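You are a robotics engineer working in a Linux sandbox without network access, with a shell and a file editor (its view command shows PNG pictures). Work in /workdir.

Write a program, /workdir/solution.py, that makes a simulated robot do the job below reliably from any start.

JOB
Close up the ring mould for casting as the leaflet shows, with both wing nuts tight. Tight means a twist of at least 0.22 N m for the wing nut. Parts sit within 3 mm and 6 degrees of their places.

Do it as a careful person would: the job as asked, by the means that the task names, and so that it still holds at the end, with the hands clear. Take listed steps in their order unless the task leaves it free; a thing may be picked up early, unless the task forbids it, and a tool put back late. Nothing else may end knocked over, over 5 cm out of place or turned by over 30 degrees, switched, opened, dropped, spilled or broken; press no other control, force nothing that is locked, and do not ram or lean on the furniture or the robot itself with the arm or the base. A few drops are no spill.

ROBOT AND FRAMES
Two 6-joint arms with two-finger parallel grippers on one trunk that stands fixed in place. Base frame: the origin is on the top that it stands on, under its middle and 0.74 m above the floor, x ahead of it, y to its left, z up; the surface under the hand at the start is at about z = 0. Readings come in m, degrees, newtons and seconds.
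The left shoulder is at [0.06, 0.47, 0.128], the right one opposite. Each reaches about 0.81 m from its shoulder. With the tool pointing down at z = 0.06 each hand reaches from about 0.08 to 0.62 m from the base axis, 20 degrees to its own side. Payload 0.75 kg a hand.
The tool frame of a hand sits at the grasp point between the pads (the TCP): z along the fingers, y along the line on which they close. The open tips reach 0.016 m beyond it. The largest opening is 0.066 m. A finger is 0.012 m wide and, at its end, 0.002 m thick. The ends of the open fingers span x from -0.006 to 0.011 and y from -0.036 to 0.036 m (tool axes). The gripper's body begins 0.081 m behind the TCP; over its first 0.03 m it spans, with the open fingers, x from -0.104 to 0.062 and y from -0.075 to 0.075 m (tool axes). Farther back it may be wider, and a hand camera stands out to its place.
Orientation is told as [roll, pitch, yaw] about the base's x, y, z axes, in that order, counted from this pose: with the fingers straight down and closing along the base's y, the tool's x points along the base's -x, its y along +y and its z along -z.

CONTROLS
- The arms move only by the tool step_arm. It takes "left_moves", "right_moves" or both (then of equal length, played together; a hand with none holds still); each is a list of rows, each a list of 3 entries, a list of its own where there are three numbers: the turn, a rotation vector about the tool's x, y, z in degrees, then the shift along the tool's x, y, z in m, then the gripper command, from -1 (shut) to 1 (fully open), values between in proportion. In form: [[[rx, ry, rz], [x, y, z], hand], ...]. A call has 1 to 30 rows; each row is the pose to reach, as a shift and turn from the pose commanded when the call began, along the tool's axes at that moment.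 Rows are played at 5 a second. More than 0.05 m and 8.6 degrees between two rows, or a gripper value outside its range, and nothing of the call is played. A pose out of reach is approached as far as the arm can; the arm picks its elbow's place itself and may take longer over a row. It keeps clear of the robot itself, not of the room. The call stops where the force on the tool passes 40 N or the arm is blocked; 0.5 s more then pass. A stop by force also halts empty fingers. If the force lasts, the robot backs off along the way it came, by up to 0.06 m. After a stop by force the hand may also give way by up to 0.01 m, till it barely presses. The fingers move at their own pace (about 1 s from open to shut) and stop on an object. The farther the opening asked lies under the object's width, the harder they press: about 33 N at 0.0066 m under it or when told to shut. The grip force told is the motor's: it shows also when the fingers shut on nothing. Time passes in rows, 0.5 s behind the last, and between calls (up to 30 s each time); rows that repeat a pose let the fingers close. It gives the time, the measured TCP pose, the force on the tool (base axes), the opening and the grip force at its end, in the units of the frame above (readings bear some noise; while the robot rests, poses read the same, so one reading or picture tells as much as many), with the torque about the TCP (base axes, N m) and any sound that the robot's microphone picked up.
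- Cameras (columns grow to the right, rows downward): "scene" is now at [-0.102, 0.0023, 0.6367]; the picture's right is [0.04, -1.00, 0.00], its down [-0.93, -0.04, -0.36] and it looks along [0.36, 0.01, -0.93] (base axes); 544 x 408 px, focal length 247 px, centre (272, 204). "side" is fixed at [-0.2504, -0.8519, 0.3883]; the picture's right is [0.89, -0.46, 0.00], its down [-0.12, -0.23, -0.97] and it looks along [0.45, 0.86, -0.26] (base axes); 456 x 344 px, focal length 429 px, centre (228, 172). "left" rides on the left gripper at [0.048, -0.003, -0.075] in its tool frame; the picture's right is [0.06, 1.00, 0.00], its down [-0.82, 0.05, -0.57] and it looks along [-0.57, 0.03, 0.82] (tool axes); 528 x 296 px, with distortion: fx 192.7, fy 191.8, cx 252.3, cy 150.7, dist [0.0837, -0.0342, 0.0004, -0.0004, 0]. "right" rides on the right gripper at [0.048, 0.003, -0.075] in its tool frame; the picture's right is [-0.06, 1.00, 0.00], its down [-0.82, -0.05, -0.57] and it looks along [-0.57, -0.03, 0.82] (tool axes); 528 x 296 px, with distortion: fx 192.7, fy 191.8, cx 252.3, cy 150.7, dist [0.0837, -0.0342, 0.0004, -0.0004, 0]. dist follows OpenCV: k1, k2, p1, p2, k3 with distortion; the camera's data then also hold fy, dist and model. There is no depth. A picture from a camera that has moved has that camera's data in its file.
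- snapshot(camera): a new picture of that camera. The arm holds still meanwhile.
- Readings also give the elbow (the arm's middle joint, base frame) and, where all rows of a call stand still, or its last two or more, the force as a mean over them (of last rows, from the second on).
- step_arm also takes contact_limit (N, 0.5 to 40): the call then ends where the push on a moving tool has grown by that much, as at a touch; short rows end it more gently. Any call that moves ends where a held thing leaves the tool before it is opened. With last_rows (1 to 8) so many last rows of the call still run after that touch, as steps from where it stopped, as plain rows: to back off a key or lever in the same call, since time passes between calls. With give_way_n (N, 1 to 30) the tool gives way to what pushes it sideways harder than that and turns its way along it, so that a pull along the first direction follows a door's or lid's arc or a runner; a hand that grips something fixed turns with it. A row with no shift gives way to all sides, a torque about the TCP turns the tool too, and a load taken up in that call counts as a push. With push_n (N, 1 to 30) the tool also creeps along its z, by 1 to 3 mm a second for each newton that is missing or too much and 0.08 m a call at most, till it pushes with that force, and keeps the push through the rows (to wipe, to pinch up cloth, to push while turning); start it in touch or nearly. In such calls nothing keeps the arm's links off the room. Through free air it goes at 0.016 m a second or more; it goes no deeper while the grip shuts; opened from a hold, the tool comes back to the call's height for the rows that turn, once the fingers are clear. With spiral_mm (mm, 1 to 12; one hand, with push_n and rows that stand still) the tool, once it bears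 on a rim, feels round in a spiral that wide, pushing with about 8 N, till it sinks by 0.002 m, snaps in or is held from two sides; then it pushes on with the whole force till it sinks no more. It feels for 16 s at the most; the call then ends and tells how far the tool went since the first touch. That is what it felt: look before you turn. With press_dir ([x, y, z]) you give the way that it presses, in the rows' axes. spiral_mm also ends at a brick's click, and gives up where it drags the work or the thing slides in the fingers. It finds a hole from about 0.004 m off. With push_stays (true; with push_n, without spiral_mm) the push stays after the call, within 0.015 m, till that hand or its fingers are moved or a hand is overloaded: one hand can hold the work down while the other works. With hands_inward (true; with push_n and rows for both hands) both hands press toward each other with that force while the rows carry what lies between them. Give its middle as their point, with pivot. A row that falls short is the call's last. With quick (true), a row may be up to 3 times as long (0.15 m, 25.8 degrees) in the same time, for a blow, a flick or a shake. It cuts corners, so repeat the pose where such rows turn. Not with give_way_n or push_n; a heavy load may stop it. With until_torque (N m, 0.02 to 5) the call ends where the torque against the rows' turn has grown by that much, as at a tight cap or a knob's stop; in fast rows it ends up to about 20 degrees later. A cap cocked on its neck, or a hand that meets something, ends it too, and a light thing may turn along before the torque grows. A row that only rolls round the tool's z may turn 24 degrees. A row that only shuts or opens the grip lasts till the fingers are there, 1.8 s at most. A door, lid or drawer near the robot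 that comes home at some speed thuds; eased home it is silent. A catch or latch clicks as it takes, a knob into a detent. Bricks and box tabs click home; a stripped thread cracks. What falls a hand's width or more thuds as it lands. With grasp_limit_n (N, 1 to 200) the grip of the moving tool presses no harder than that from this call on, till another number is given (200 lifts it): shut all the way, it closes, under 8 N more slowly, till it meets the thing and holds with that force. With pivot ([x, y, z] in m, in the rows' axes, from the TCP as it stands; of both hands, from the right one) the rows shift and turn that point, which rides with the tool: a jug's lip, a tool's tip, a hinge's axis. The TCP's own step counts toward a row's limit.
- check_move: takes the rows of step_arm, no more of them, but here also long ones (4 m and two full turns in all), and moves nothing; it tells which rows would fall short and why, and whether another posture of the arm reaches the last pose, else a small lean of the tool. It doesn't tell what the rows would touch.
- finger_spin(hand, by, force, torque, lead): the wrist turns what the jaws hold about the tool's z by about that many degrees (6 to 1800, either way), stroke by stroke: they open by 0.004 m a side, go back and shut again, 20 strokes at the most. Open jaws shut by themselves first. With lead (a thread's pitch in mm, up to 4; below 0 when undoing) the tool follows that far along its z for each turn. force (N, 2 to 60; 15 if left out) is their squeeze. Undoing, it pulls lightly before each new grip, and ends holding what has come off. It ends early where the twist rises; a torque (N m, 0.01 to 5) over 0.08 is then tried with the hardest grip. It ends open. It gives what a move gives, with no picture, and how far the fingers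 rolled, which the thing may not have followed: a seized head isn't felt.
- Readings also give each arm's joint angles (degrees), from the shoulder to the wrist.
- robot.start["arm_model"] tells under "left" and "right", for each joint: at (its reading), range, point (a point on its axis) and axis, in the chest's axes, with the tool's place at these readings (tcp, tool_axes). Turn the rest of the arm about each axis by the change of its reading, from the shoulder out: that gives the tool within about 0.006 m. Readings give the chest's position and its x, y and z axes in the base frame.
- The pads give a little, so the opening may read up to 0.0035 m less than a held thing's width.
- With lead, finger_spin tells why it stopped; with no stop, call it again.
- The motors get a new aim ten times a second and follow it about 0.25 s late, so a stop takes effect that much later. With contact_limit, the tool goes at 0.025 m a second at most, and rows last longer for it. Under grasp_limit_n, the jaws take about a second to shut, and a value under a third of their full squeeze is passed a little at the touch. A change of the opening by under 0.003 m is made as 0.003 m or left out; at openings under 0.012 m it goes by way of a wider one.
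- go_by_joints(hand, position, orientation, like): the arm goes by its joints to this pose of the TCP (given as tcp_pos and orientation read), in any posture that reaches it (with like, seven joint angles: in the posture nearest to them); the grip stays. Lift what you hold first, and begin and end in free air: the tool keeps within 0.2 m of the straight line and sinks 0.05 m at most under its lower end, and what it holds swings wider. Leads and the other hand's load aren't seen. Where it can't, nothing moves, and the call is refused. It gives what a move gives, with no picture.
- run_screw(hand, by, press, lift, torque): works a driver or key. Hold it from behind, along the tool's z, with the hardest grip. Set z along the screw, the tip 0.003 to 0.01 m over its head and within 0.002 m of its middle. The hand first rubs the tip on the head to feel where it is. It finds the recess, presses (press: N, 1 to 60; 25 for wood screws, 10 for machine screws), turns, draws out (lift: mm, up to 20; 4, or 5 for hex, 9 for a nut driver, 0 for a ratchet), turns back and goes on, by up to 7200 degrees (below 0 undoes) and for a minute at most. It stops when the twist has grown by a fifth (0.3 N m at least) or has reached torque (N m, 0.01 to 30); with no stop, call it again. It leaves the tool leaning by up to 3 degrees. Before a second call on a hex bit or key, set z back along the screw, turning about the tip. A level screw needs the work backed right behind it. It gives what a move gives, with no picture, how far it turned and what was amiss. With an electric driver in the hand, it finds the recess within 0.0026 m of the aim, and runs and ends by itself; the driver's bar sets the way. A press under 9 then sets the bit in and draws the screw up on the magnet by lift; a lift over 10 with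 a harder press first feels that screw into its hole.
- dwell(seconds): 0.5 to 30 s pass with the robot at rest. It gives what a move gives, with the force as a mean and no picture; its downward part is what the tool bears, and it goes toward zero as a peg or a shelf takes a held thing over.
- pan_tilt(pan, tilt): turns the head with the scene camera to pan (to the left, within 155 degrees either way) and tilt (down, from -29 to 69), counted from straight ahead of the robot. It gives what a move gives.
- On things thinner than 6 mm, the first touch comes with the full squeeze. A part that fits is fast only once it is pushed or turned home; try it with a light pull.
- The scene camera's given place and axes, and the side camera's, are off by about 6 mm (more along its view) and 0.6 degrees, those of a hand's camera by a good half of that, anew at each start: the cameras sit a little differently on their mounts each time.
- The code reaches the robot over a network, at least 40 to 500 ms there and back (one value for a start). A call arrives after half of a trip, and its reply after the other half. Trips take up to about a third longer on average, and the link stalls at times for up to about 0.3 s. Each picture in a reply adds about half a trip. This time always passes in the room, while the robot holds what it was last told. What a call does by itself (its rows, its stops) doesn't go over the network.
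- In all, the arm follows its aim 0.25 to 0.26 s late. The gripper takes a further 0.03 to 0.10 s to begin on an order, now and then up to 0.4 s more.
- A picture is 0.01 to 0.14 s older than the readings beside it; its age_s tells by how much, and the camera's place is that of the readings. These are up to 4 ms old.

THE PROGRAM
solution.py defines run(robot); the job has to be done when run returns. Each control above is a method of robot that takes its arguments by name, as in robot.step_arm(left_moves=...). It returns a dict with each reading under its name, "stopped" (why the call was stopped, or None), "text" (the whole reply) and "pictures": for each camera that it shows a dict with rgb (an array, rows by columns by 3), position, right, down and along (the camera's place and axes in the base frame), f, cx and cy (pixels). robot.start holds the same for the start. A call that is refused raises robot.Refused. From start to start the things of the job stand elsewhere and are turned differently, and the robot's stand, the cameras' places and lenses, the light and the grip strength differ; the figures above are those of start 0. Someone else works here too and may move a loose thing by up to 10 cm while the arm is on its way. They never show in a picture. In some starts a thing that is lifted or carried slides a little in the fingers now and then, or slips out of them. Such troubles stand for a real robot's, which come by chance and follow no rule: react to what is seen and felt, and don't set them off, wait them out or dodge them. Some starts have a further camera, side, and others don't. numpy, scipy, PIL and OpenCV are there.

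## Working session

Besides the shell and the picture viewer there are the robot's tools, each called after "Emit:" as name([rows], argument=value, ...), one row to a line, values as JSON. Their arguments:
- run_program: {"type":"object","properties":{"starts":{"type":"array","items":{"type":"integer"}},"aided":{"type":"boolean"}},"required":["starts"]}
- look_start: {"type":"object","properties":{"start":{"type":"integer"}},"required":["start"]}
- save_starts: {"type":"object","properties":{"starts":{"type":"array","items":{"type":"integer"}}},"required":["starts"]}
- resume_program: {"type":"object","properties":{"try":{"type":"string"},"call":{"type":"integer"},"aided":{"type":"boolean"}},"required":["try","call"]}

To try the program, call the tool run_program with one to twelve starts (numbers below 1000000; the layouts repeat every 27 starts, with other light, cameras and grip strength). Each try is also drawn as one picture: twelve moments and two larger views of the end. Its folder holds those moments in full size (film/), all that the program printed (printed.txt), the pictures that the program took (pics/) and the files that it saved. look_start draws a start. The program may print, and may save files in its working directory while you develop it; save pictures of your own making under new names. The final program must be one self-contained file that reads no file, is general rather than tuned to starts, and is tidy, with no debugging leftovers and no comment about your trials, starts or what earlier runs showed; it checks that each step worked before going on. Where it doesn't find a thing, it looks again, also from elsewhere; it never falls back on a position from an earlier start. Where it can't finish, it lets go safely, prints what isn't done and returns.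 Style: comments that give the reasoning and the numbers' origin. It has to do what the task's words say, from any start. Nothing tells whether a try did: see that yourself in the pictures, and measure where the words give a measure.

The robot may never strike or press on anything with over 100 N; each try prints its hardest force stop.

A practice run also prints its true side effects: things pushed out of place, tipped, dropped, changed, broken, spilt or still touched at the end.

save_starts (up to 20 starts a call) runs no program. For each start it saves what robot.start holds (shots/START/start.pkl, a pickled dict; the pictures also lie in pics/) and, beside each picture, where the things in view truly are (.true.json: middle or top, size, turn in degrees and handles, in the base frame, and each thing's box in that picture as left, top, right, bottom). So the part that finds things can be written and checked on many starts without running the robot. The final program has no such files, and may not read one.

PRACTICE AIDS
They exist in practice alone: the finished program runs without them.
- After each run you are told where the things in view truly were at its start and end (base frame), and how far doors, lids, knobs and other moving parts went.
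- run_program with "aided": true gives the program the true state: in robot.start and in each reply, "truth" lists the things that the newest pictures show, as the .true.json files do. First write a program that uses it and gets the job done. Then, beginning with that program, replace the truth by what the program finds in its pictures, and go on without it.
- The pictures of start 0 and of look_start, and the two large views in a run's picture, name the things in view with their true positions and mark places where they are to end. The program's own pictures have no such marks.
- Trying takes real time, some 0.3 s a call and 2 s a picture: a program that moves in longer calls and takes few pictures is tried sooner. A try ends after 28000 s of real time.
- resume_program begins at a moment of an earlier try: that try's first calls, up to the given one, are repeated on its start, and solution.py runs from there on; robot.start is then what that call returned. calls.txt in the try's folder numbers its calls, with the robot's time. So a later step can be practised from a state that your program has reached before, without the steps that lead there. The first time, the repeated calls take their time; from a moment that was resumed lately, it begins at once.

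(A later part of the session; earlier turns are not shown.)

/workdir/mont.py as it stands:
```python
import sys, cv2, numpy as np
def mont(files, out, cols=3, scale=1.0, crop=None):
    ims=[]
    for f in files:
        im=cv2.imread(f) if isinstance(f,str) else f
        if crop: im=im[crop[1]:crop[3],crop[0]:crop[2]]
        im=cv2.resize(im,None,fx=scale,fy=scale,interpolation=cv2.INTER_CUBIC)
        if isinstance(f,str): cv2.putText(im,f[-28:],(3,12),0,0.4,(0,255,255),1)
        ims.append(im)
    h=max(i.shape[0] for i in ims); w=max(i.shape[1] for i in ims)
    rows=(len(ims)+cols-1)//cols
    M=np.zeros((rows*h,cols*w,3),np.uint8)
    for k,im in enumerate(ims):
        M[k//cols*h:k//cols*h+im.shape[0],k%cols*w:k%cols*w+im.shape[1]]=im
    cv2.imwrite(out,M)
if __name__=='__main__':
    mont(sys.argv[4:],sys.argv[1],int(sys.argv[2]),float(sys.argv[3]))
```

View /workdir/v/a.png

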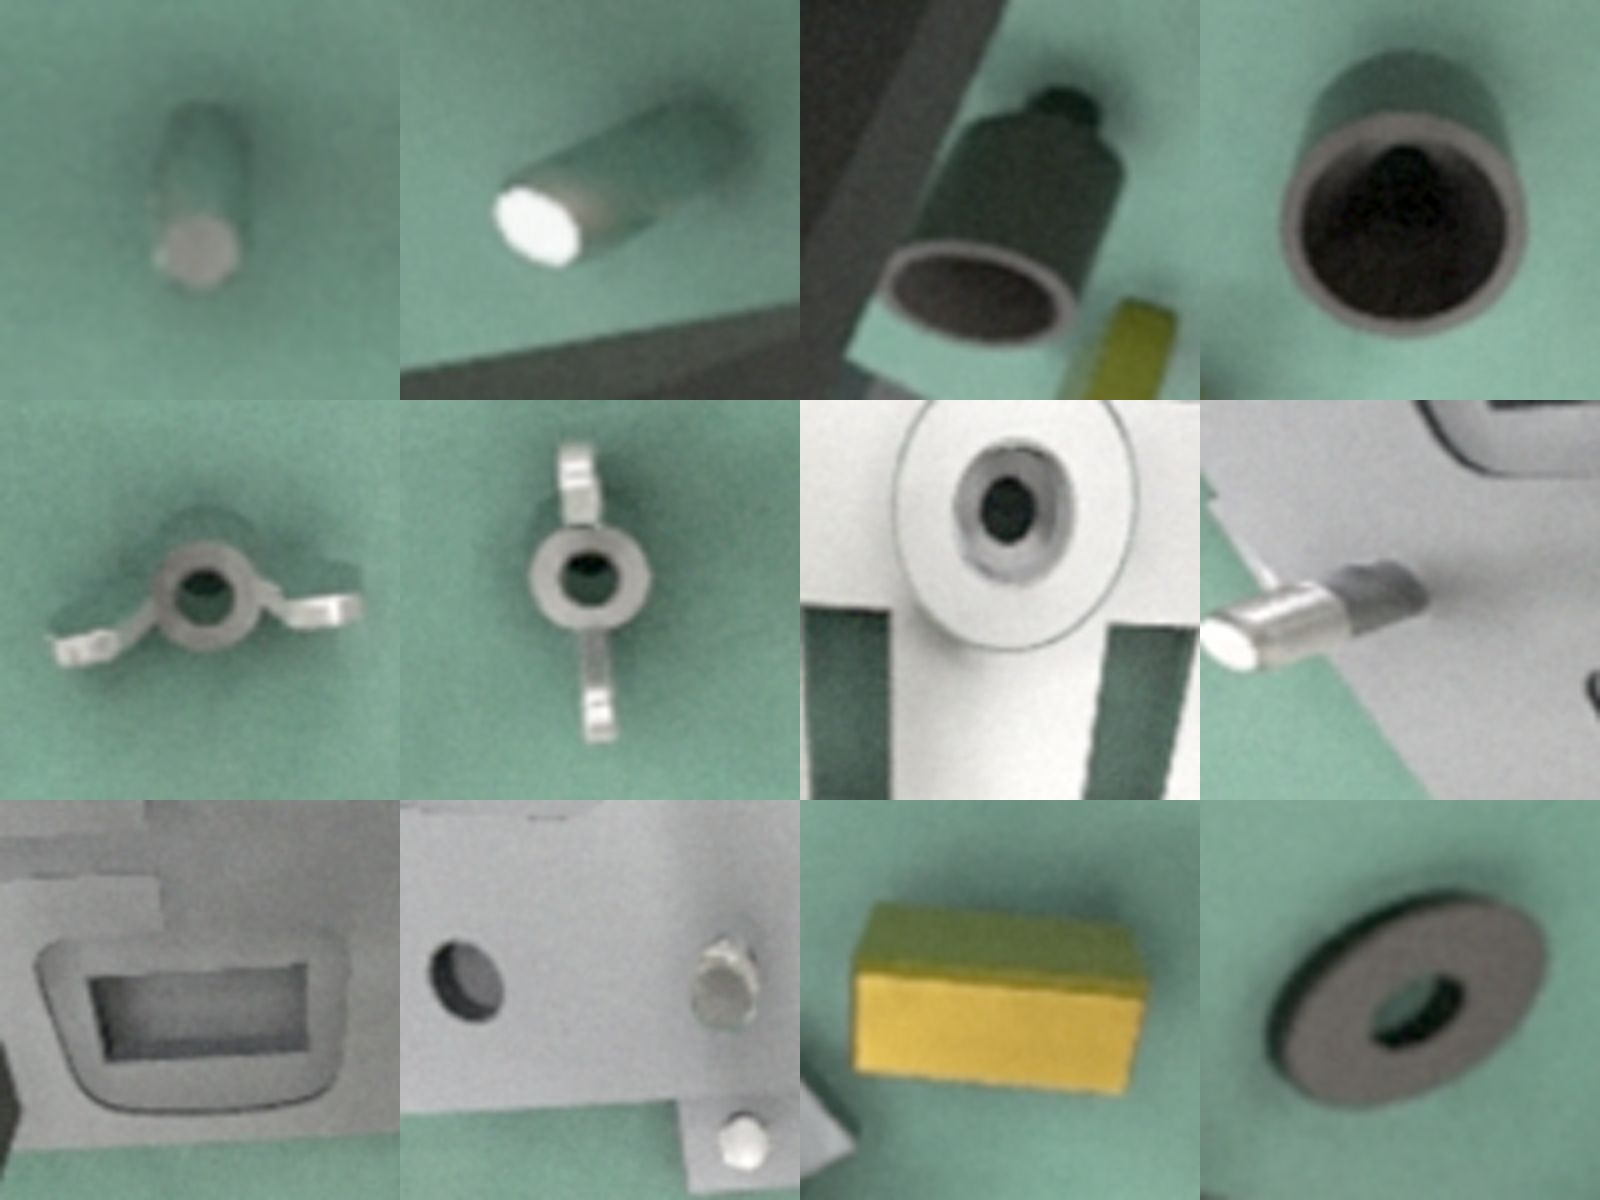

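```bash
cd /workdir; mkdir -p dev; cat > dev/geo.py <<'E'
import numpy as np, cv2, pickle
from scipy.spatial.transform import Rotation as Ro
R0=np.diag([-1.,1,-1])
def rpy(a): return Ro.from_euler('xyz',a,degrees=True).as_matrix()@R0
def T_(R=np.eye(3),p=(0,0,0)):
    T=np.eye(4);T[:3,:3]=R;T[:3,3]=p;return T
def inv(T): return T_(T[:3,:3].T,-T[:3,:3].T@T[:3,3])
def ex(x): return T_(Ro.from_rotvec(x[:3]).as_matrix(),x[3:6])
def lg(T): return np.r_[Ro.from_matrix(T[:3,:3]).as_rotvec(),T[:3,3]]
def ap(T,P): return np.asarray(P)@T[:3,:3].T+T[:3,3]
def Rz(a): return Ro.from_euler('z',a,degrees=True).as_matrix()
class View:
    def __init__(s,pic):
        s.rgb=pic['rgb']; s.img=pic['rgb'].astype(np.float32)
        R=np.c_[pic['right'],pic['down'],pic['along']]; u,_,vt=np.linalg.svd(R)
        s.T=T_(u@vt,pic['position']); s.f=np.array([pic['f'],pic.get('fy',pic['f'])]); s.c=np.array([pic['cx'],pic['cy']])
        s.dist=np.array(pic.get('dist',np.zeros(5)),float)
        s.h,s.w=s.rgb.shape[:2]
    def proj(s,P):
        z=np.maximum(P[...,2],1e-3);x=P[...,0]/z;y=P[...,1]/z;r2=np.minimum(x*x+y*y,2.6);k1,k2,p1,p2,_=s.dist
        g=1+k1*r2+k2*r2*r2
        return np.stack([x*g+2*p1*x*y+p2*(r2+2*x*x),y*g+p1*(r2+2*y*y)+2*p2*x*y],-1)*s.f+s.c
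    def rays(s,uv):
        uv=np.asarray(uv,float).reshape(-1,2);d=(uv-s.c)/s.f;P=np.c_[d,np.ones(len(d))]
        for _ in range(12): P[:,:2]+=(uv-s.proj(P))/s.f
        return P
    def onplane(s,uv,z,T=None):
        T=s.T if T is None else T
        d=s.rays(uv)@T[:3,:3].T
        return T[:3,3]+d*((z-T[2,3])/d[:,2])[:,None]
    def sample(s,uv,img=None):
        uv=uv.astype(np.float32)
        return cv2.remap(s.img if img is None else img,uv[...,0],uv[...,1],cv2.INTER_LINEAR,borderMode=cv2.BORDER_REPLICATE)
def seg(a,b,n,m=0.08):
    a=np.array(a,float);b=np.array(b,float);t=np.linspace(m,1-m,n)[:,None]
    return a+(b-a)*t,np.tile((b-a)/np.linalg.norm(b-a),(n,1))
def circ(c,r,n):
    a=np.arange(n)*2*np.pi/n
    return np.c_[c[0]+r*np.cos(a),c[1]+r*np.sin(a),np.full(n,c[2])],np.c_[-np.sin(a),np.cos(a),0*a]
def cat(L): return np.vstack([l[0] for l in L]),np.vstack([l[1] for l in L])
def rect(c,lx,ly,nx,ny):
    x,y,z=c;q=[(x-lx/2,y-ly/2,z),(x+lx/2,y-ly/2,z),(x+lx/2,y+ly/2,z),(x-lx/2,y+ly/2,z)]
    return cat([seg(q[i],q[(i+1)%4],(nx,ny)[i%2]) for i in range(4)])
from scipy.ndimage import gaussian_filter1d
def find_edges(v,T,P,t,R,mask=None):
    Pc=ap(T,P);uv=v.proj(Pc);d=v.proj(ap(T,P+t*1e-4))-uv;d/=np.linalg.norm(d,axis=1)[:,None]+1e-12
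    n=np.c_[d[:,1],-d[:,0]];s=np.arange(-R-2,R+2.01,0.5)
    prof=sum(v.sample(uv[:,None]+s[None,:,None]*n[:,None]+k*d[:,None]) for k in(-1,0,1))/3
    g=np.linalg.norm(gaussian_filter1d(prof,1.4,axis=1,order=1,mode='nearest'),axis=2)*2
    pk=(g[:,1:-1]>=g[:,:-2])&(g[:,1:-1]>g[:,2:])&(abs(s[1:-1])<=R)
    sc=np.where(pk,np.sqrt(g[:,1:-1])*np.exp(-0.5*(s[1:-1]/R)**2),0);k=sc.argmax(1)+1;i=np.arange(len(P))
    a,b,c=g[i,k-1],g[i,k],g[i,k+1];o=s[k]+0.25*(a-c)/np.minimum(a-2*b+c,-1e-6)
    e=uv+o[:,None]*n
    ok=(sc.max(1)>0)&(b>5)&(Pc[:,2]>0.02)&(uv[:,0]>3)&(uv[:,0]<v.w-4)&(uv[:,1]>3)&(uv[:,1]<v.h-4)
    if mask is not None: ok&=v.sample(uv[:,None],mask)[:,0]<0.01
    return e,n,ok,b
def draw(v,items,S=2,gamma=0.8):
    im=cv2.resize((255*(v.rgb[...,::-1]/255.)**gamma).astype(np.uint8),None,fx=S,fy=S,interpolation=cv2.INTER_CUBIC)
    for uv,col in items:
        for u in uv:
            if np.all(abs(u)<2000): cv2.circle(im,(int(round(((u[0]+.5)*S-.5)*8)),int(round(((u[1]+.5)*S-.5)*8))),8,col,-1,cv2.LINE_AA,3)
    return im
def load(run):
    L=pickle.load(open(run+'/log.pkl','rb'));out=[]
    for kind,h,cmd,r in L:
        if kind=='snap':
            v=View(r['pictures'][h]);v.hand=h;v.r=r;v.cmd=cmd;out.append(v)
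    return out
E
cat > dev/t1.py <<'E'
import sys;sys.path[:0]=['/workdir','/workdir/dev']
from geo import *
from mont import mont
np.set_printoptions(precision=4,suppress=True,linewidth=160)
V=load('runs/004_start0')
for v in V[1:]:
    h=v.hand;T=T_(rpy(v.r[h+'_orientation']),v.r[h+'_tcp_pos']);X=inv(T)@v.T
    print(h,np.round(v.cmd[0],3),np.round((T[:3,3]-v.cmd[0])*1e3,1),np.round(np.degrees(Ro.from_matrix(T[:3,:3]@v.cmd[1].T).as_rotvec()),1),X[:3,3],np.round(np.degrees(lg(X)[:3]),2))
v=V[1]
uv=np.array([(206,57),(402,36),(222,158),(224,72),(228,109),(250,69),(287,67),(250,88),(316,65),(356,62),(356,82),(256,123),(290,139),(319,121),(354,135),(383,96)])/1.15
print(v.onplane(uv,0.025))
E
python3 dev/t1.py
```

```text
Traceback (most recent call last):
  File "/workdir/dev/t1.py", line 7, in <module>
    h=v.hand;T=T_(rpy(v.r[h+'_orientation']),v.r[h+'_tcp_pos']);X=inv(T)@v.T
                      ~~~^^^^^^^^^^^^^^^^^^
KeyError: 'right_orientation'
```

```bash
cd /workdir; python3 -c "
import pickle
L=pickle.load(open('runs/004_start0/log.pkl','rb'))
for k in L[:6]: print(k[0],list(k[3]))
"
python3 - <<'E'
import re
s=open('/workdir/dev/geo.py').read()
s=s.replace("""        if kind=='snap':
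            v=View(r['pictures'][h]);v.hand=h;v.r=r;""","""        if kind!='snap': last=r
        if kind=='snap':
            v=View(r['pictures'][h]);v.hand=h;v.r=last;""")
open('/workdir/dev/geo.py','w').write(s)
E
python3 dev/t1.py
```

```text
go ['stopped', 't', 'left_tcp_pos', 'left_orientation', 'left_contact_force', 'left_torque', 'left_grip_width', 'left_gripper_force', 'left_joint angles', 'left_elbow', 'right_tcp_pos', 'right_orientation', 'right_contact_force', 'right_torque', 'right_grip_width', 'right_gripper_force', 'right_joint angles', 'right_elbow', 'chest position', 'chest axes', 'head pan, tilt', 'pictures']
go ['stopped', 't', 'left_tcp_pos', 'left_orientation', 'left_contact_force', 'left_torque', 'left_grip_width', 'left_gripper_force', 'left_joint angles', 'left_elbow', 'right_tcp_pos', 'right_orientation', 'right_contact_force', 'right_torque', 'right_grip_width', 'right_gripper_force', 'right_joint angles', 'right_elbow', 'chest position', 'chest axes', 'head pan, tilt', 'pictures']
snap ['stopped', 'taken', 'pictures']
go ['stopped', 't', 'left_tcp_pos', 'left_orientation', 'left_contact_force', 'left_torque', 'left_grip_width', 'left_gripper_force', 'left_joint angles', 'left_elbow', 'right_tcp_pos', 'right_orientation', 'right_contact_force', 'right_torque', 'right_grip_width', 'right_gripper_force', 'right_joint angles', 'right_elbow', 'chest position', 'chest axes', 'head pan, tilt', 'pictures']
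snap ['stopped', 'taken', 'pictures']
go ['stopped', 't', 'left_tcp_pos', 'left_orientation', 'left_contact_force', 'left_torque', 'left_grip_width', 'left_gripper_force', 'left_joint angles', 'left_elbow', 'right_tcp_pos', 'right_orientation', 'right_contact_force', 'right_torque', 'right_grip_width', 'right_gripper_force', 'right_joint angles', 'right_elbow', 'chest position', 'chest axes', 'head pan, tilt', 'pictures']
right [0.17 0.04 0.2 ] [-0.5 -1.4 -8.4] [-1.2  0.3  0. ] [ 0.0481  0.0025 -0.0755] [-26.9  -28.55  90.18]
right [0.19 0.04 0.13] [ -0.1  -0.9 -19.7] [-2.3  0.9 -0.3] [ 0.0477  0.0021 -0.075 ] [-27.11 -28.73  90.21]
right [0.17 0.1  0.09] [-2.8 -2.5 -9. ] [-1.2  0.5  0.5] [ 0.0476  0.0026 -0.075 ] [-27.07 -28.55  90.34]
right [ 0.17 -0.04  0.09] [ -1.7  -1.6 -12.6] [-1.7  0.6  0. ] [ 0.048   0.0022 -0.0746] [-26.89 -28.58  90.23]
right [0.17 0.04 0.09] [-0.4 -4.1 -8.4] [-0.9  0.4  0.1] [ 0.048   0.0024 -0.0752] [-26.97 -28.56  90.21]
right [0.15 0.   0.09] [  0.   -2.3 -15.9] [-1.9  0.4 -0.3] [ 0.0488  0.0027 -0.0748] [-26.88 -28.58  90.26]
right [0.15 0.06 0.09] [-0.2 -3.  -8. ] [-1.1  0.3  0.1] [ 0.0477  0.003  -0.0751] [-26.91 -28.47  90.22]
right [ 0.15 -0.06  0.09] [ -1.   -1.4 -12.2] [-1.7  0.5 -0.1] [ 0.0471  0.003  -0.0753] [-26.9  -28.49  90.25]
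right [0.15 0.03 0.12] [ 0.6 -3.4 -8.3] [-1.3  0.1 -0.3] [ 0.0479  0.0035 -0.0752] [-26.77 -28.51  90.26]
right [0.15 0.03 0.1 ] [ 0.1 -1.  -6.6] [-0.7  0.3  0.4] [ 0.0486  0.0026 -0.0748] [-26.85 -28.63  90.24]
right [ 0.28 -0.31  0.1 ] [-1.2  0.5 -4.6] [-0.8  1.1  0.2] [ 0.0478  0.0021 -0.075 ] [-26.93 -28.5   90.29]
right [ 0.28 -0.27  0.1 ] [-3.  -3.6 -4.7] [-0.8  0.7 -0.5] [ 0.0485  0.0026 -0.0751] [-26.85 -28.57  90.25]
right [ 0.28 -0.35  0.1 ] [-1.   0.  -3.3] [-0.3  0.7  0.6] [ 0.0471  0.0032 -0.075 ] [-26.73 -28.49  90.55]
right [ 0.31 -0.31  0.14] [-3.2 -1.4 -4.4] [-0.7  0.6  0.1] [ 0.0482  0.0019 -0.0751] [-26.97 -28.37  90.13]
right [ 0.01  -0.197  0.05 ] [ 0.6 -1.7 -5.2] [-1.1 -0.3 -0.3] [ 0.0483  0.0024 -0.0753] [-26.97 -28.55  90.23]
right [ 0.01  -0.197  0.04 ] [ 0.1 -0.8 -0.6] [-0.1 -0.1 -0. ] [ 0.0477  0.0022 -0.0742] [-26.93 -28.67  90.24]
right [0.272 0.017 0.045] [-1.9 -4.1 -8.3] [-1.   0.4 -0.4] [ 0.0476  0.0022 -0.0751] [-26.98 -28.5   90.2 ]
left [0.17 0.04 0.2 ] [ 0.   3.  -7.1] [ 1.   0.1 -0.2] [ 0.0477 -0.003  -0.0754] [-28.09 -26.44  83.61]
left [0.19 0.04 0.13] [-1.4  0.7 -1.7] [ 0.6  0.5 -0.1] [ 0.0472 -0.0035 -0.0747] [-28.21 -26.59  83.56]
left [0.17 0.1  0.09] [-0.1  1.4 -9.4] [ 1.5  0.7 -0.1] [ 0.0472 -0.003  -0.0747] [-28.17 -26.45  83.66]
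left [ 0.17 -0.04  0.09] [ 0.3  4.3 -8.4] [ 1.   0.4 -0.1] [ 0.0473 -0.0035 -0.0753] [-28.1  -26.43  83.62]
left [0.17 0.04 0.09] [ -2.1   1.2 -13.4] [ 1.7  0.6 -0. ] [ 0.0472 -0.003  -0.0747] [-28.16 -26.38  83.69]
left [0.15 0.   0.09] [ 1.5  3.8 -7.1] [ 0.9  0.2 -0.2] [ 0.0484 -0.0032 -0.0753] [-28.07 -26.51  83.7 ]
left [0.15 0.13 0.09] [-1.7  0.4 -7.7] [1.4 0.3 0. ] [ 0.0479 -0.0034 -0.0749] [-28.08 -26.51  83.65]
left [0.15 0.06 0.09] [ 1.1  5.  -5.9] [0.8 0.2 0.4] [ 0.0476 -0.0024 -0.0747] [-28.02 -26.41  83.77]
left [ 0.15 -0.06  0.09] [ 1.   3.7 -9.2] [ 0.9  0.2 -0.1] [ 0.0473 -0.0022 -0.0758] [-28.03 -26.39  83.68]
left [0.15 0.03 0.12] [ -0.9   0.8 -13.1] [1.7 0.2 0.1] [ 0.0483 -0.0022 -0.075 ] [-27.99 -26.5   83.66]
left [0.15 0.03 0.1 ] [-1.3  0.7 -4.7] [ 0.7  0.1 -0.4] [ 0.0476 -0.0028 -0.0752] [-28.15 -26.38  83.67]
left [0.086 0.254 0.07 ] [ 0.7  1.4 -2.4] [ 0.8  0.2 -0. ] [ 0.0474 -0.0033 -0.0752] [-28.17 -26.51  83.63]
left [0.015 0.159 0.07 ] [ 2.   5.9 -4.4] [ 0.9 -0.1  0.5] [ 0.0471 -0.0028 -0.0752] [-28.15 -26.4   83.83]
left [0.145 0.204 0.06 ] [-0.6  0.8 -4.5] [ 1.2  0.4 -0.5] [ 0.0477 -0.003  -0.075 ] [-28.23 -26.55  83.38]
left [0.145 0.204 0.06 ] [-0.6  1.7 -4.7] [1.  0.3 0.2] [ 0.0485 -0.002  -0.0754] [-28.09 -26.33  83.76]
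left [0.215 0.3   0.07 ] [-0.4 -0.5 -3.3] [ 0.4  0.5 -0.5] [ 0.0472 -0.003  -0.0752] [-28.18 -26.41  83.58]
[[ 0.0894 -0.0513  0.025 ]
 [ 0.0842  0.1446  0.025 ]
 [ 0.1956 -0.0502  0.025 ]
 [ 0.1042 -0.0348  0.025 ]
 [ 0.1412 -0.0358  0.025 ]
 [ 0.1027 -0.0071  0.025 ]
 [ 0.1031  0.0316  0.025 ]
 [ 0.121  -0.0092  0.025 ]
 [ 0.1032  0.0615  0.025 ]
 [ 0.1034  0.1018  0.025 ]
 [ 0.1221  0.1025  0.025 ]
 [ 0.1575 -0.0064  0.025 ]
 [ 0.1772  0.0306  0.025 ]
 [ 0.1591  0.0638  0.025 ]
 [ 0.1766  0.102   0.025 ]
 [ 0.1378  0.1306  0.025 ]]
```

```bash
cd /workdir; cat > dev/t2.py <<'E'
import sys;sys.path[:0]=['/workdir','/workdir/dev']
from geo import *
from mont import mont
from scipy.optimize import least_squares
np.set_printoptions(precision=2,suppress=True,linewidth=160)
V=load('runs/004_start0')
masks={}
for h in('left','right'):
    m=np.percentile([v.img.max(2) for v in V if v.hand==h],85,axis=0)<85
    masks[h]=cv2.dilate(m.astype(np.uint8),np.ones((9,9))).astype(np.float32)
W=V[1:11]+V[18:29]
names='LX LY h1x h1y h2x h2y hr px py plx ply pz sy sh sr'.split()
g=np.array([106,192,36,82,-36,-82,5.5,27.5,35,18,40,-1.5,82,30,3.])
def model(g):
    LX,LY,h1x,h1y,h2x,h2y,hr,px,py,plx,ply,pz,sy,sh,sr=g*1e-3
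    return cat([rect((0,0,0),LX,LY,20,36),circ((h1x,h1y,0),hr,16),circ((h2x,h2y,0),hr,16)]+[rect((a*px,b*py,pz),plx,ply,5,9) for a in(-1,1) for b in(-1,1)])
M=T_(Rz(1.5),(0.140,0.047,0.025))
def fit(v,T,g,Rs):
    P,t=model(g)
    for R in Rs:
        e,n,ok,b=find_edges(v,T,P,t,R,masks[v.hand])
        f=lambda x:np.r_[((v.proj(ap(T@ex(x),P))-e)*n).sum(1)[ok],x[:3]*10,x[3:]*100]
        x=least_squares(f,np.zeros(6),loss='cauchy',f_scale=max(R/4,0.4)).x;T=T@ex(x)
    r=f(np.zeros(6))[:-6]
    return T,np.mean(abs(r)<0.7),ok.sum()
Ts=[]
rng=np.random.default_rng(0)
for v in W:
    best=None
    for k in range(8):
        T0=inv(v.T)@M@ex(np.r_[0,0,0,rng.normal(size=3)*0.004]*(k>0))
        T,q,n=fit(v,T0,g,[12,8,6,4,3,2,2])
        if best is None or q>best[1]: best=(T,q,n)
    Ts.append(best[0]);print(v.hand,best[1:])
for it in range(4):
    P,t=model(g);E=[find_edges(v,T,P,t,2,masks[v.hand]) for v,T in zip(W,Ts)]
    def f(x):
        gg=g+x[:len(g)];P,_=model(gg);out=[(gg[1]-192)*50+np.zeros(1),x[:len(g)]*0.01]
        for i,(v,T,(e,n,ok,b)) in enumerate(zip(W,Ts,E)):
            out.append(((v.proj(ap(T@ex(x[len(g)+6*i:][:6]*1e-3),P))-e)*n).sum(1)[ok])
        return np.concatenate(out)
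    s=least_squares(f,np.zeros(len(g)+6*len(W)),loss='cauchy',f_scale=0.4,max_nfev=12);x=s.x
    g=g+x[:len(g)];Ts=[T@ex(x[len(g)+6*i:][:6]*1e-3) for i,T in enumerate(Ts)]
    print(dict(zip(names,np.round(g,2).tolist())),np.median(abs(s.fun)))
for v,T in zip(W,Ts):
    Mv=v.T@T;print(v.hand,v.cmd[0],Mv[:3,3]*1e3,np.degrees(lg(Mv)[:3]),np.array(v.r[v.hand+'_joint angles']))
pickle.dump((Ts,g),open('dev/fit4.pkl','wb'))
P,t=model(g)
mont([draw(v,[(v.proj(ap(T,P)),(0,0,255))],1.5) for v,T in list(zip(W,Ts))[1::4]],'v/a.png',2)
E
time python3 dev/t2.py
```

```text
right (np.float64(0.7828054298642534), np.int64(221))
right (np.float64(0.6484375), np.int64(128))
right (np.float64(0.7358490566037735), np.int64(106))
right (np.float64(0.8181818181818182), np.int64(77))
right (np.float64(0.78), np.int64(100))
right (np.float64(0.808695652173913), np.int64(115))
right (np.float64(0.7053571428571429), np.int64(112))
right (np.float64(0.9696969696969697), np.int64(33))
right (np.float64(0.822429906542056), np.int64(107))
right (np.float64(0.7744360902255639), np.int64(133))
left (np.float64(0.7894736842105263), np.int64(209))
left (np.float64(0.7313432835820896), np.int64(67))
left (np.float64(0.84375), np.int64(96))
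left (np.float64(0.8524590163934426), np.int64(61))
left (np.float64(0.8080808080808081), np.int64(99))
left (np.float64(0.8556701030927835), np.int64(97))
left (np.float64(0.8809523809523809), np.int64(42))
left (np.float64(0.6796116504854369), np.int64(103))
left (np.float64(0.9285714285714286), np.int64(28))
left (np.float64(0.9090909090909091), np.int64(88))
left (np.float64(0.8194444444444444), np.int64(72))
{'LX': 106.08, 'LY': 192.0, 'h1x': 35.91, 'h1y': 81.18, 'h2x': -36.52, 'h2y': -80.66, 'hr': 5.18, 'px': 27.83, 'py': 35.03, 'plx': 17.52, 'ply': 38.7, 'pz': -2.29, 'sy': 82.0, 'sh': 30.0, 'sr': 3.0} 0.21162622575455817
{'LX': 105.85, 'LY': 192.0, 'h1x': 36.83, 'h1y': 79.52, 'h2x': -36.66, 'h2y': -78.85, 'hr': 4.58, 'px': 28.01, 'py': 34.98, 'plx': 16.82, 'ply': 38.43, 'pz': -2.46, 'sy': 82.0, 'sh': 30.0, 'sr': 3.0} 0.1916338745810267
{'LX': 105.89, 'LY': 192.0, 'h1x': 36.99, 'h1y': 78.97, 'h2x': -36.8, 'h2y': -78.84, 'hr': 4.86, 'px': 28.02, 'py': 34.96, 'plx': 16.8, 'ply': 38.38, 'pz': -2.43, 'sy': 82.0, 'sh': 30.0, 'sr': 3.0} 0.17199820429061624
{'LX': 105.9, 'LY': 192.0, 'h1x': 37.03, 'h1y': 78.95, 'h2x': -36.83, 'h2y': -78.83, 'hr': 4.9, 'px': 28.01, 'py': 34.95, 'plx': 16.78, 'ply': 38.38, 'pz': -2.43, 'sy': 82.0, 'sh': 30.0, 'sr': 3.0} 0.1713644566914544
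right [0.17 0.04 0.2 ] [139.67  46.83  29.59] [0.52 1.25 1.07] [ 70.8  45.    0.   29.3  20.4 112.5  77.6]
right [0.19 0.04 0.13] [142.01  46.67  28.91] [0.07 1.44 0.66] [70.3 43.1  0.  47.6 14.3 96.6 71.6]
right [0.17 0.1  0.09] [143.49  46.09  25.9 ] [-0.42  1.62  0.74] [79.2 57.4  0.  24.7  0.3 99.2 78.7]
right [ 0.17 -0.04  0.09] [138.65  47.59  38.74] [-1.42  9.62 -0.6 ] [75.7 22.1  0.  88.8  0.2 71.  75.6]
right [0.17 0.04 0.09] [141.74  45.94  26.02] [-0.26  1.59  0.37] [77.7 36.3  0.  63.9  0.2 80.8 77.5]
right [0.15 0.   0.09] [129.49  42.59  24.26] [-0.2   2.17  0.17] [ 79.1  28.7   0.   78.5   0.1  74.8 -10.7]
right [0.15 0.06 0.09] [141.51  47.24  35.46] [ 7.34 -0.64  2.87] [ 80.3  40.7   0.   56.    0.1  84.4 170.1]
right [ 0.15 -0.06  0.09] [144.65  50.39  26.25] [0.4  1.12 0.12] [ 77.7  17.8   0.   95.3   0.1  68.6 167.6]
right [0.15 0.03 0.12] [132.05  46.82  26.33] [-0.4   2.89  0.46] [  79.7   32.5    0.    64.7   -0.2   84.1 -100. ]
right [0.15 0.03 0.1 ] [142.71  51.23  25.01] [-0.22  1.18  0.45] [79.7 33.3  0.  66.9  0.1 80.6 34.3]
left [0.17 0.04 0.2 ] [152.97  56.16  25.08] [ 2.39 -3.02 -0.41] [67.4 21.7  0.  69.2 18.4 97.7 68.5]
left [0.19 0.04 0.13] [138.46  38.82  32.89] [ 6.2  23.77 -0.4 ] [67.1 23.4  0.  77.9 14.1 85.5 65.2]
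left [0.17 0.1  0.09] [148.36  51.27  23.3 ] [ 1.56 -1.75 -1.2 ] [ 73.3  11.8   0.  103.7   0.3  66.1  73. ]
left [ 0.17 -0.04  0.09] [133.27  50.48  33.46] [ 0.43  8.78 -0.89] [77.6 36.4  0.  63.7  0.3 80.9 77.4]
left [0.17 0.04 0.09] [148.94  50.52  25.13] [ 1.64 -1.92 -0.93] [75.8 22.2  0.  88.7  0.3 70.9 75.6]
left [0.15 0.   0.09] [137.53  41.96  26.12] [ 1.49  4.23 -0.78] [ 78.9  27.3   0.   79.2   0.1  74.5 168.6]
left [0.15 0.13 0.09] [137.79  50.89  28.28] [-4.76  3.34  1.24] [ 75.4   5.8   0.  111.7   0.   63.9 165.4]
left [0.15 0.06 0.09] [135.98  50.6   25.  ] [ 1.23  4.27 -0.95] [ 77.3  16.3   0.   96.4   0.   68.2 -12.4]
left [ 0.15 -0.06  0.09] [141.57  39.17  57.01] [27.72  1.15 -1.79] [ 80.1  40.4   0.   56.7   0.1  83.9 -10. ]
left [0.15 0.03 0.12] [140.47  37.9   25.13] [ 1.9   0.38 -0.77] [  78.6   21.4    0.    83.9   -0.2   76.5 -101.3]
left [0.15 0.03 0.1 ] [134.39  49.23  31.99] [ 2.98  8.24 -0.02] [78.6 21.4  0.  86.2  0.  73.2 33.1]
real	0m37.957s
user	0m43.680s
sys	0m0.367s
```

View /workdir/v/a.png

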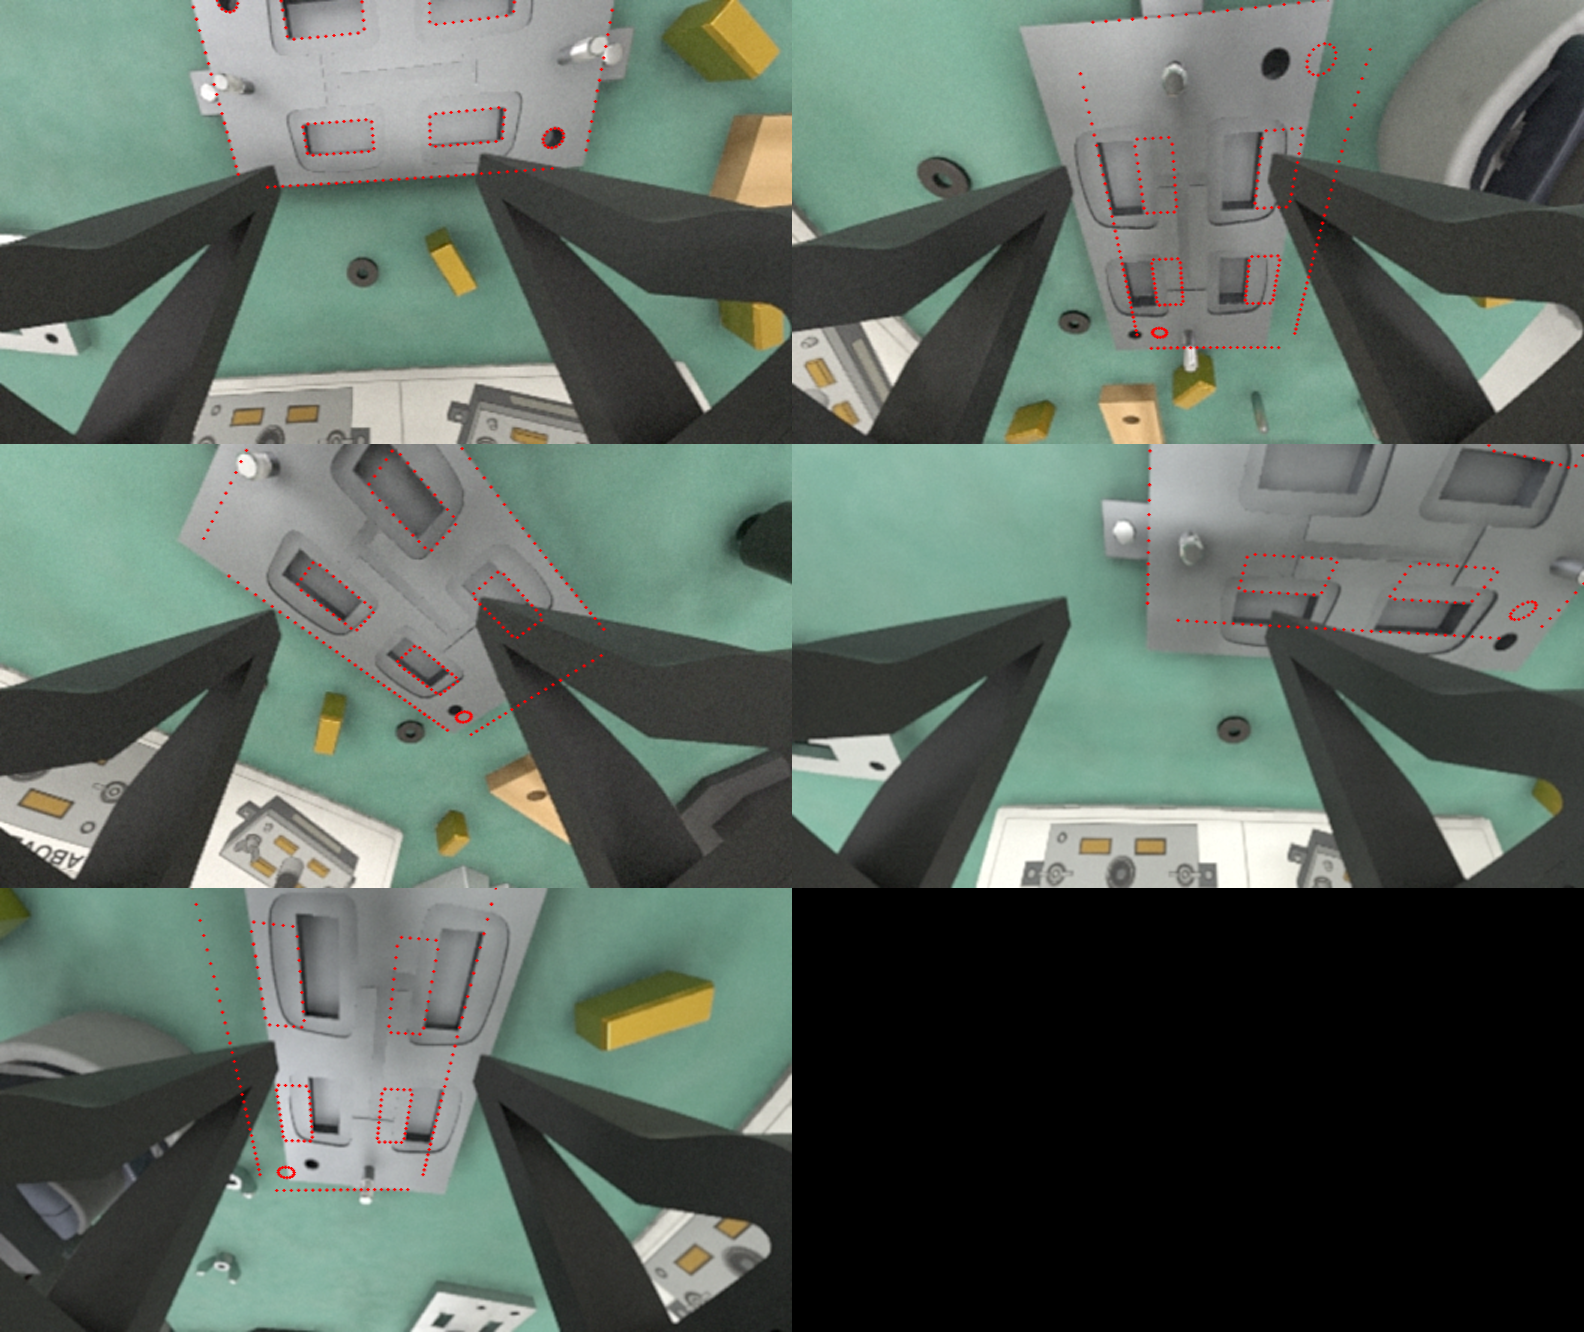

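```bash
cd /workdir; cat >> dev/geo.py <<'E'
def evidence(v,spread):
    key=('ev',spread)
    if key not in v.__dict__:
        b=cv2.GaussianBlur(v.img,(0,0),0.8);gx=cv2.Sobel(b,-1,1,0)/8;gy=cv2.Sobel(b,-1,0,1)/8
        xx,xy,yy=(gx*gx).sum(2),(gx*gy).sum(2),(gy*gy).sum(2);out=[]
        for a in np.arange(8)*np.pi/8:
            c,s=np.cos(a),np.sin(a)
            g=np.sqrt(np.maximum(c*c*xx+2*c*s*xy+s*s*yy,0))-1.5*np.sqrt(np.maximum(s*s*xx-2*c*s*xy+c*c*yy,0))
            g=np.maximum(g-1.5,0);g=(g/(g+6)).astype(np.float32)
            if spread: g=cv2.GaussianBlur(cv2.dilate(g,cv2.getStructuringElement(cv2.MORPH_ELLIPSE,(2*spread+1,)*2)),(0,0),spread/2)
            out.append(g)
        v.__dict__[key]=np.array(out)
    return v.__dict__[key]
def scores(v,Ts,P,t,spread,mask):
    Ts=np.asarray(Ts);Pc=np.einsum('kij,nj->kni',Ts[:,:3,:3],P)+Ts[:,None,:3,3];tc=np.einsum('kij,nj->kni',Ts[:,:3,:3],t)
    uv=v.proj(Pc);d=tc[...,:2]*Pc[...,2:]-Pc[...,:2]*tc[...,2:]
    k=np.round(np.arctan2(d[...,0],-d[...,1])*8/np.pi).astype(int)%8
    u=np.round(uv[...,0]).astype(int);w=np.round(uv[...,1]).astype(int);ok=(u>1)&(u<v.w-2)&(w>1)&(w<v.h-2)&(Pc[...,2]>0.02)
    u=np.clip(u,0,v.w-1);w=np.clip(w,0,v.h-1);ok&=mask[w,u]<0.5
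    return ((evidence(v,spread)[k,w,u]-0.3)*ok).mean(1)
def refine(v,T,P,t,Rs,mask,W=np.diag([10,10,10,100,100,100.]),T0=None):
    T0=T if T0 is None else T0
    for R in Rs:
        e,n,ok,b=find_edges(v,T,P,t,R,mask);Q,e,n=P[ok],e[ok],n[ok];sc=max(R/4,0.4)
        def f(T): return ((v.proj(ap(T,Q))-e)*n).sum(1)
        for _ in range(3):
            r=f(T);J=np.stack([(f(T@D)-r)/1e-5 for D in DS],1);w=1/(1+(r/sc)**2)
            H=J.T@(J*w[:,None])+W.T@W;T=T@ex(-np.linalg.solve(H,J.T@(w*r)+W.T@W@lg(inv(T0)@T)))
    r=f(T)
    return T,(abs(r)<0.7).sum(),H
DS=[ex(x*1e-5) for x in np.eye(6)]
def locate(v,T,P,t,mask,span=(0.024,0.024,0.009),step=0.003):
    G=np.stack(np.meshgrid(*[np.arange(-s,s+1e-6,step) for s in span]),-1).reshape(-1,3)
    Ts=np.tile(T,(len(G),1,1));Ts[:,:3,3]+=G@T[:3,:3].T
    s=scores(v,Ts,P,t,3,mask);best=None;
    for _ in range(4):
        k=s.argmax();s[np.linalg.norm(G-G[k],axis=1)<0.007]=-9
        T1,n,H=refine(v,Ts[k],P,t,[6,4,3,2,2],mask);q=scores(v,[T1],P,t,0,mask)[0]
        if best is None or q>best[1]: best=(T1,q,n,H)
    return best
E
python3 - <<'E'
s=open('/workdir/dev/t2.py').read()
a=s.index('for v in W:');b=s.index('for it in range(4)')
s=s[:a]+"""P,t=model(g)
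for v in W:
    T,q,n,H=locate(v,inv(v.T)@M,P,t,masks[v.hand]);Ts.append(T);print(v.hand,round(q,3),n,end='; ')
print()
"""+s[b:]
s=s.replace("[106,192,36,82,-36,-82,5.5,27.5,35,18,40,-1.5,82,30,3.]","[106,192,37,79,-37,-79,5.2,28,35,17,39,-2.5,82,30,3.]").replace('range(4)','range(2)').replace("Rz(1.5)","Rz(0.3)")
open('/workdir/dev/t2.py','w').write(s)
E
time python3 dev/t2.py
```

```text
right 0.321 219; right 0.241 150; right 0.193 127; right 0.149 88; right 0.184 120; right 0.325 223; right 0.343 179; right 0.085 44; right 0.369 197; right 0.264 167; left 0.31 207; left 0.289 179; left 0.188 118; left 0.207 129; left 0.158 110; left 0.34 210; left 0.133 82; left 0.326 163; left 0.087 43; left 0.261 155; left 0.296 162; 
{'LX': 106.0, 'LY': 192.0, 'h1x': 36.96, 'h1y': 78.94, 'h2x': -36.88, 'h2y': -79.0, 'hr': 4.88, 'px': 27.98, 'py': 35.0, 'plx': 16.5, 'ply': 38.39, 'pz': -2.72, 'sy': 82.0, 'sh': 30.0, 'sr': 3.0} 0.13111327560337965
{'LX': 106.0, 'LY': 192.0, 'h1x': 36.96, 'h1y': 78.93, 'h2x': -36.88, 'h2y': -79.0, 'hr': 4.88, 'px': 27.98, 'py': 35.0, 'plx': 16.5, 'ply': 38.38, 'pz': -2.71, 'sy': 82.0, 'sh': 30.0, 'sr': 3.0} 0.1287110583043946
right [0.17 0.04 0.2 ] [139.6   46.84  29.54] [0.53 1.01 1.08] [ 70.8  45.    0.   29.3  20.4 112.5  77.6]
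right [0.19 0.04 0.13] [142.    46.65  28.88] [0.1  1.36 0.65] [70.3 43.1  0.  47.6 14.3 96.6 71.6]
right [0.17 0.1  0.09] [143.55  46.01  25.95] [-0.37  1.62  0.77] [79.2 57.4  0.  24.7  0.3 99.2 78.7]
right [ 0.17 -0.04  0.09] [141.43  46.09  26.04] [-0.1   2.51  0.2 ] [75.7 22.1  0.  88.8  0.2 71.  75.6]
right [0.17 0.04 0.09] [141.83  45.92  26.03] [-0.24  1.65  0.39] [77.7 36.3  0.  63.9  0.2 80.8 77.5]
right [0.15 0.   0.09] [146.22  42.66  24.96] [-0.73  1.17  0.1 ] [ 79.1  28.7   0.   78.5   0.1  74.8 -10.7]
right [0.15 0.06 0.09] [145.53  50.46  25.3 ] [0.   1.44 0.38] [ 80.3  40.7   0.   56.    0.1  84.4 170.1]
right [ 0.15 -0.06  0.09] [144.94  50.47  24.96] [-0.52  1.54 -0.  ] [ 77.7  17.8   0.   95.3   0.1  68.6 167.6]
right [0.15 0.03 0.12] [148.64  47.12  25.27] [-0.4   0.88  0.44] [  79.7   32.5    0.    64.7   -0.2   84.1 -100. ]
right [0.15 0.03 0.1 ] [142.84  43.17  25.15] [-0.69  1.51  0.33] [79.7 33.3  0.  66.9  0.1 80.6 34.3]
left [0.17 0.04 0.2 ] [152.92  56.18  24.99] [ 2.4  -3.15 -0.41] [67.4 21.7  0.  69.2 18.4 97.7 68.5]
left [0.19 0.04 0.13] [150.81  54.16  23.35] [ 2.15 -2.27 -0.8 ] [67.1 23.4  0.  77.9 14.1 85.5 65.2]
left [0.17 0.1  0.09] [148.42  51.2   23.41] [ 1.6  -1.61 -1.16] [ 73.3  11.8   0.  103.7   0.3  66.1  73. ]
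left [ 0.17 -0.04  0.09] [149.06  50.02  27.38] [ 1.56 -2.04 -0.41] [77.6 36.4  0.  63.7  0.3 80.9 77.4]
left [0.17 0.04 0.09] [149.03  50.55  25.15] [ 1.62 -1.81 -0.9 ] [75.8 22.2  0.  88.7  0.3 70.9 75.6]
left [0.15 0.   0.09] [153.32  46.88  26.64] [ 0.91 -1.98 -0.81] [ 78.9  27.3   0.   79.2   0.1  74.5 168.6]
left [0.15 0.13 0.09] [151.87  47.92  24.2 ] [ 0.88 -1.68 -1.15] [ 75.4   5.8   0.  111.7   0.   63.9 165.4]
left [0.15 0.06 0.09] [151.67  54.45  25.29] [ 1.28 -2.46 -1.06] [ 77.3  16.3   0.   96.4   0.   68.2 -12.4]
left [ 0.15 -0.06  0.09] [151.61  53.45  27.97] [ 0.88 -2.8  -0.3 ] [ 80.1  40.4   0.   56.7   0.1  83.9 -10. ]
left [0.15 0.03 0.12] [157.3   51.49  25.93] [ 0.69 -2.41 -0.63] [  78.6   21.4    0.    83.9   -0.2   76.5 -101.3]
left [0.15 0.03 0.1 ] [150.29  53.07  26.5 ] [ 1.51 -2.29 -0.77] [78.6 21.4  0.  86.2  0.  73.2 33.1]
real	0m19.530s
user	0m22.048s
sys	0m0.771s
```

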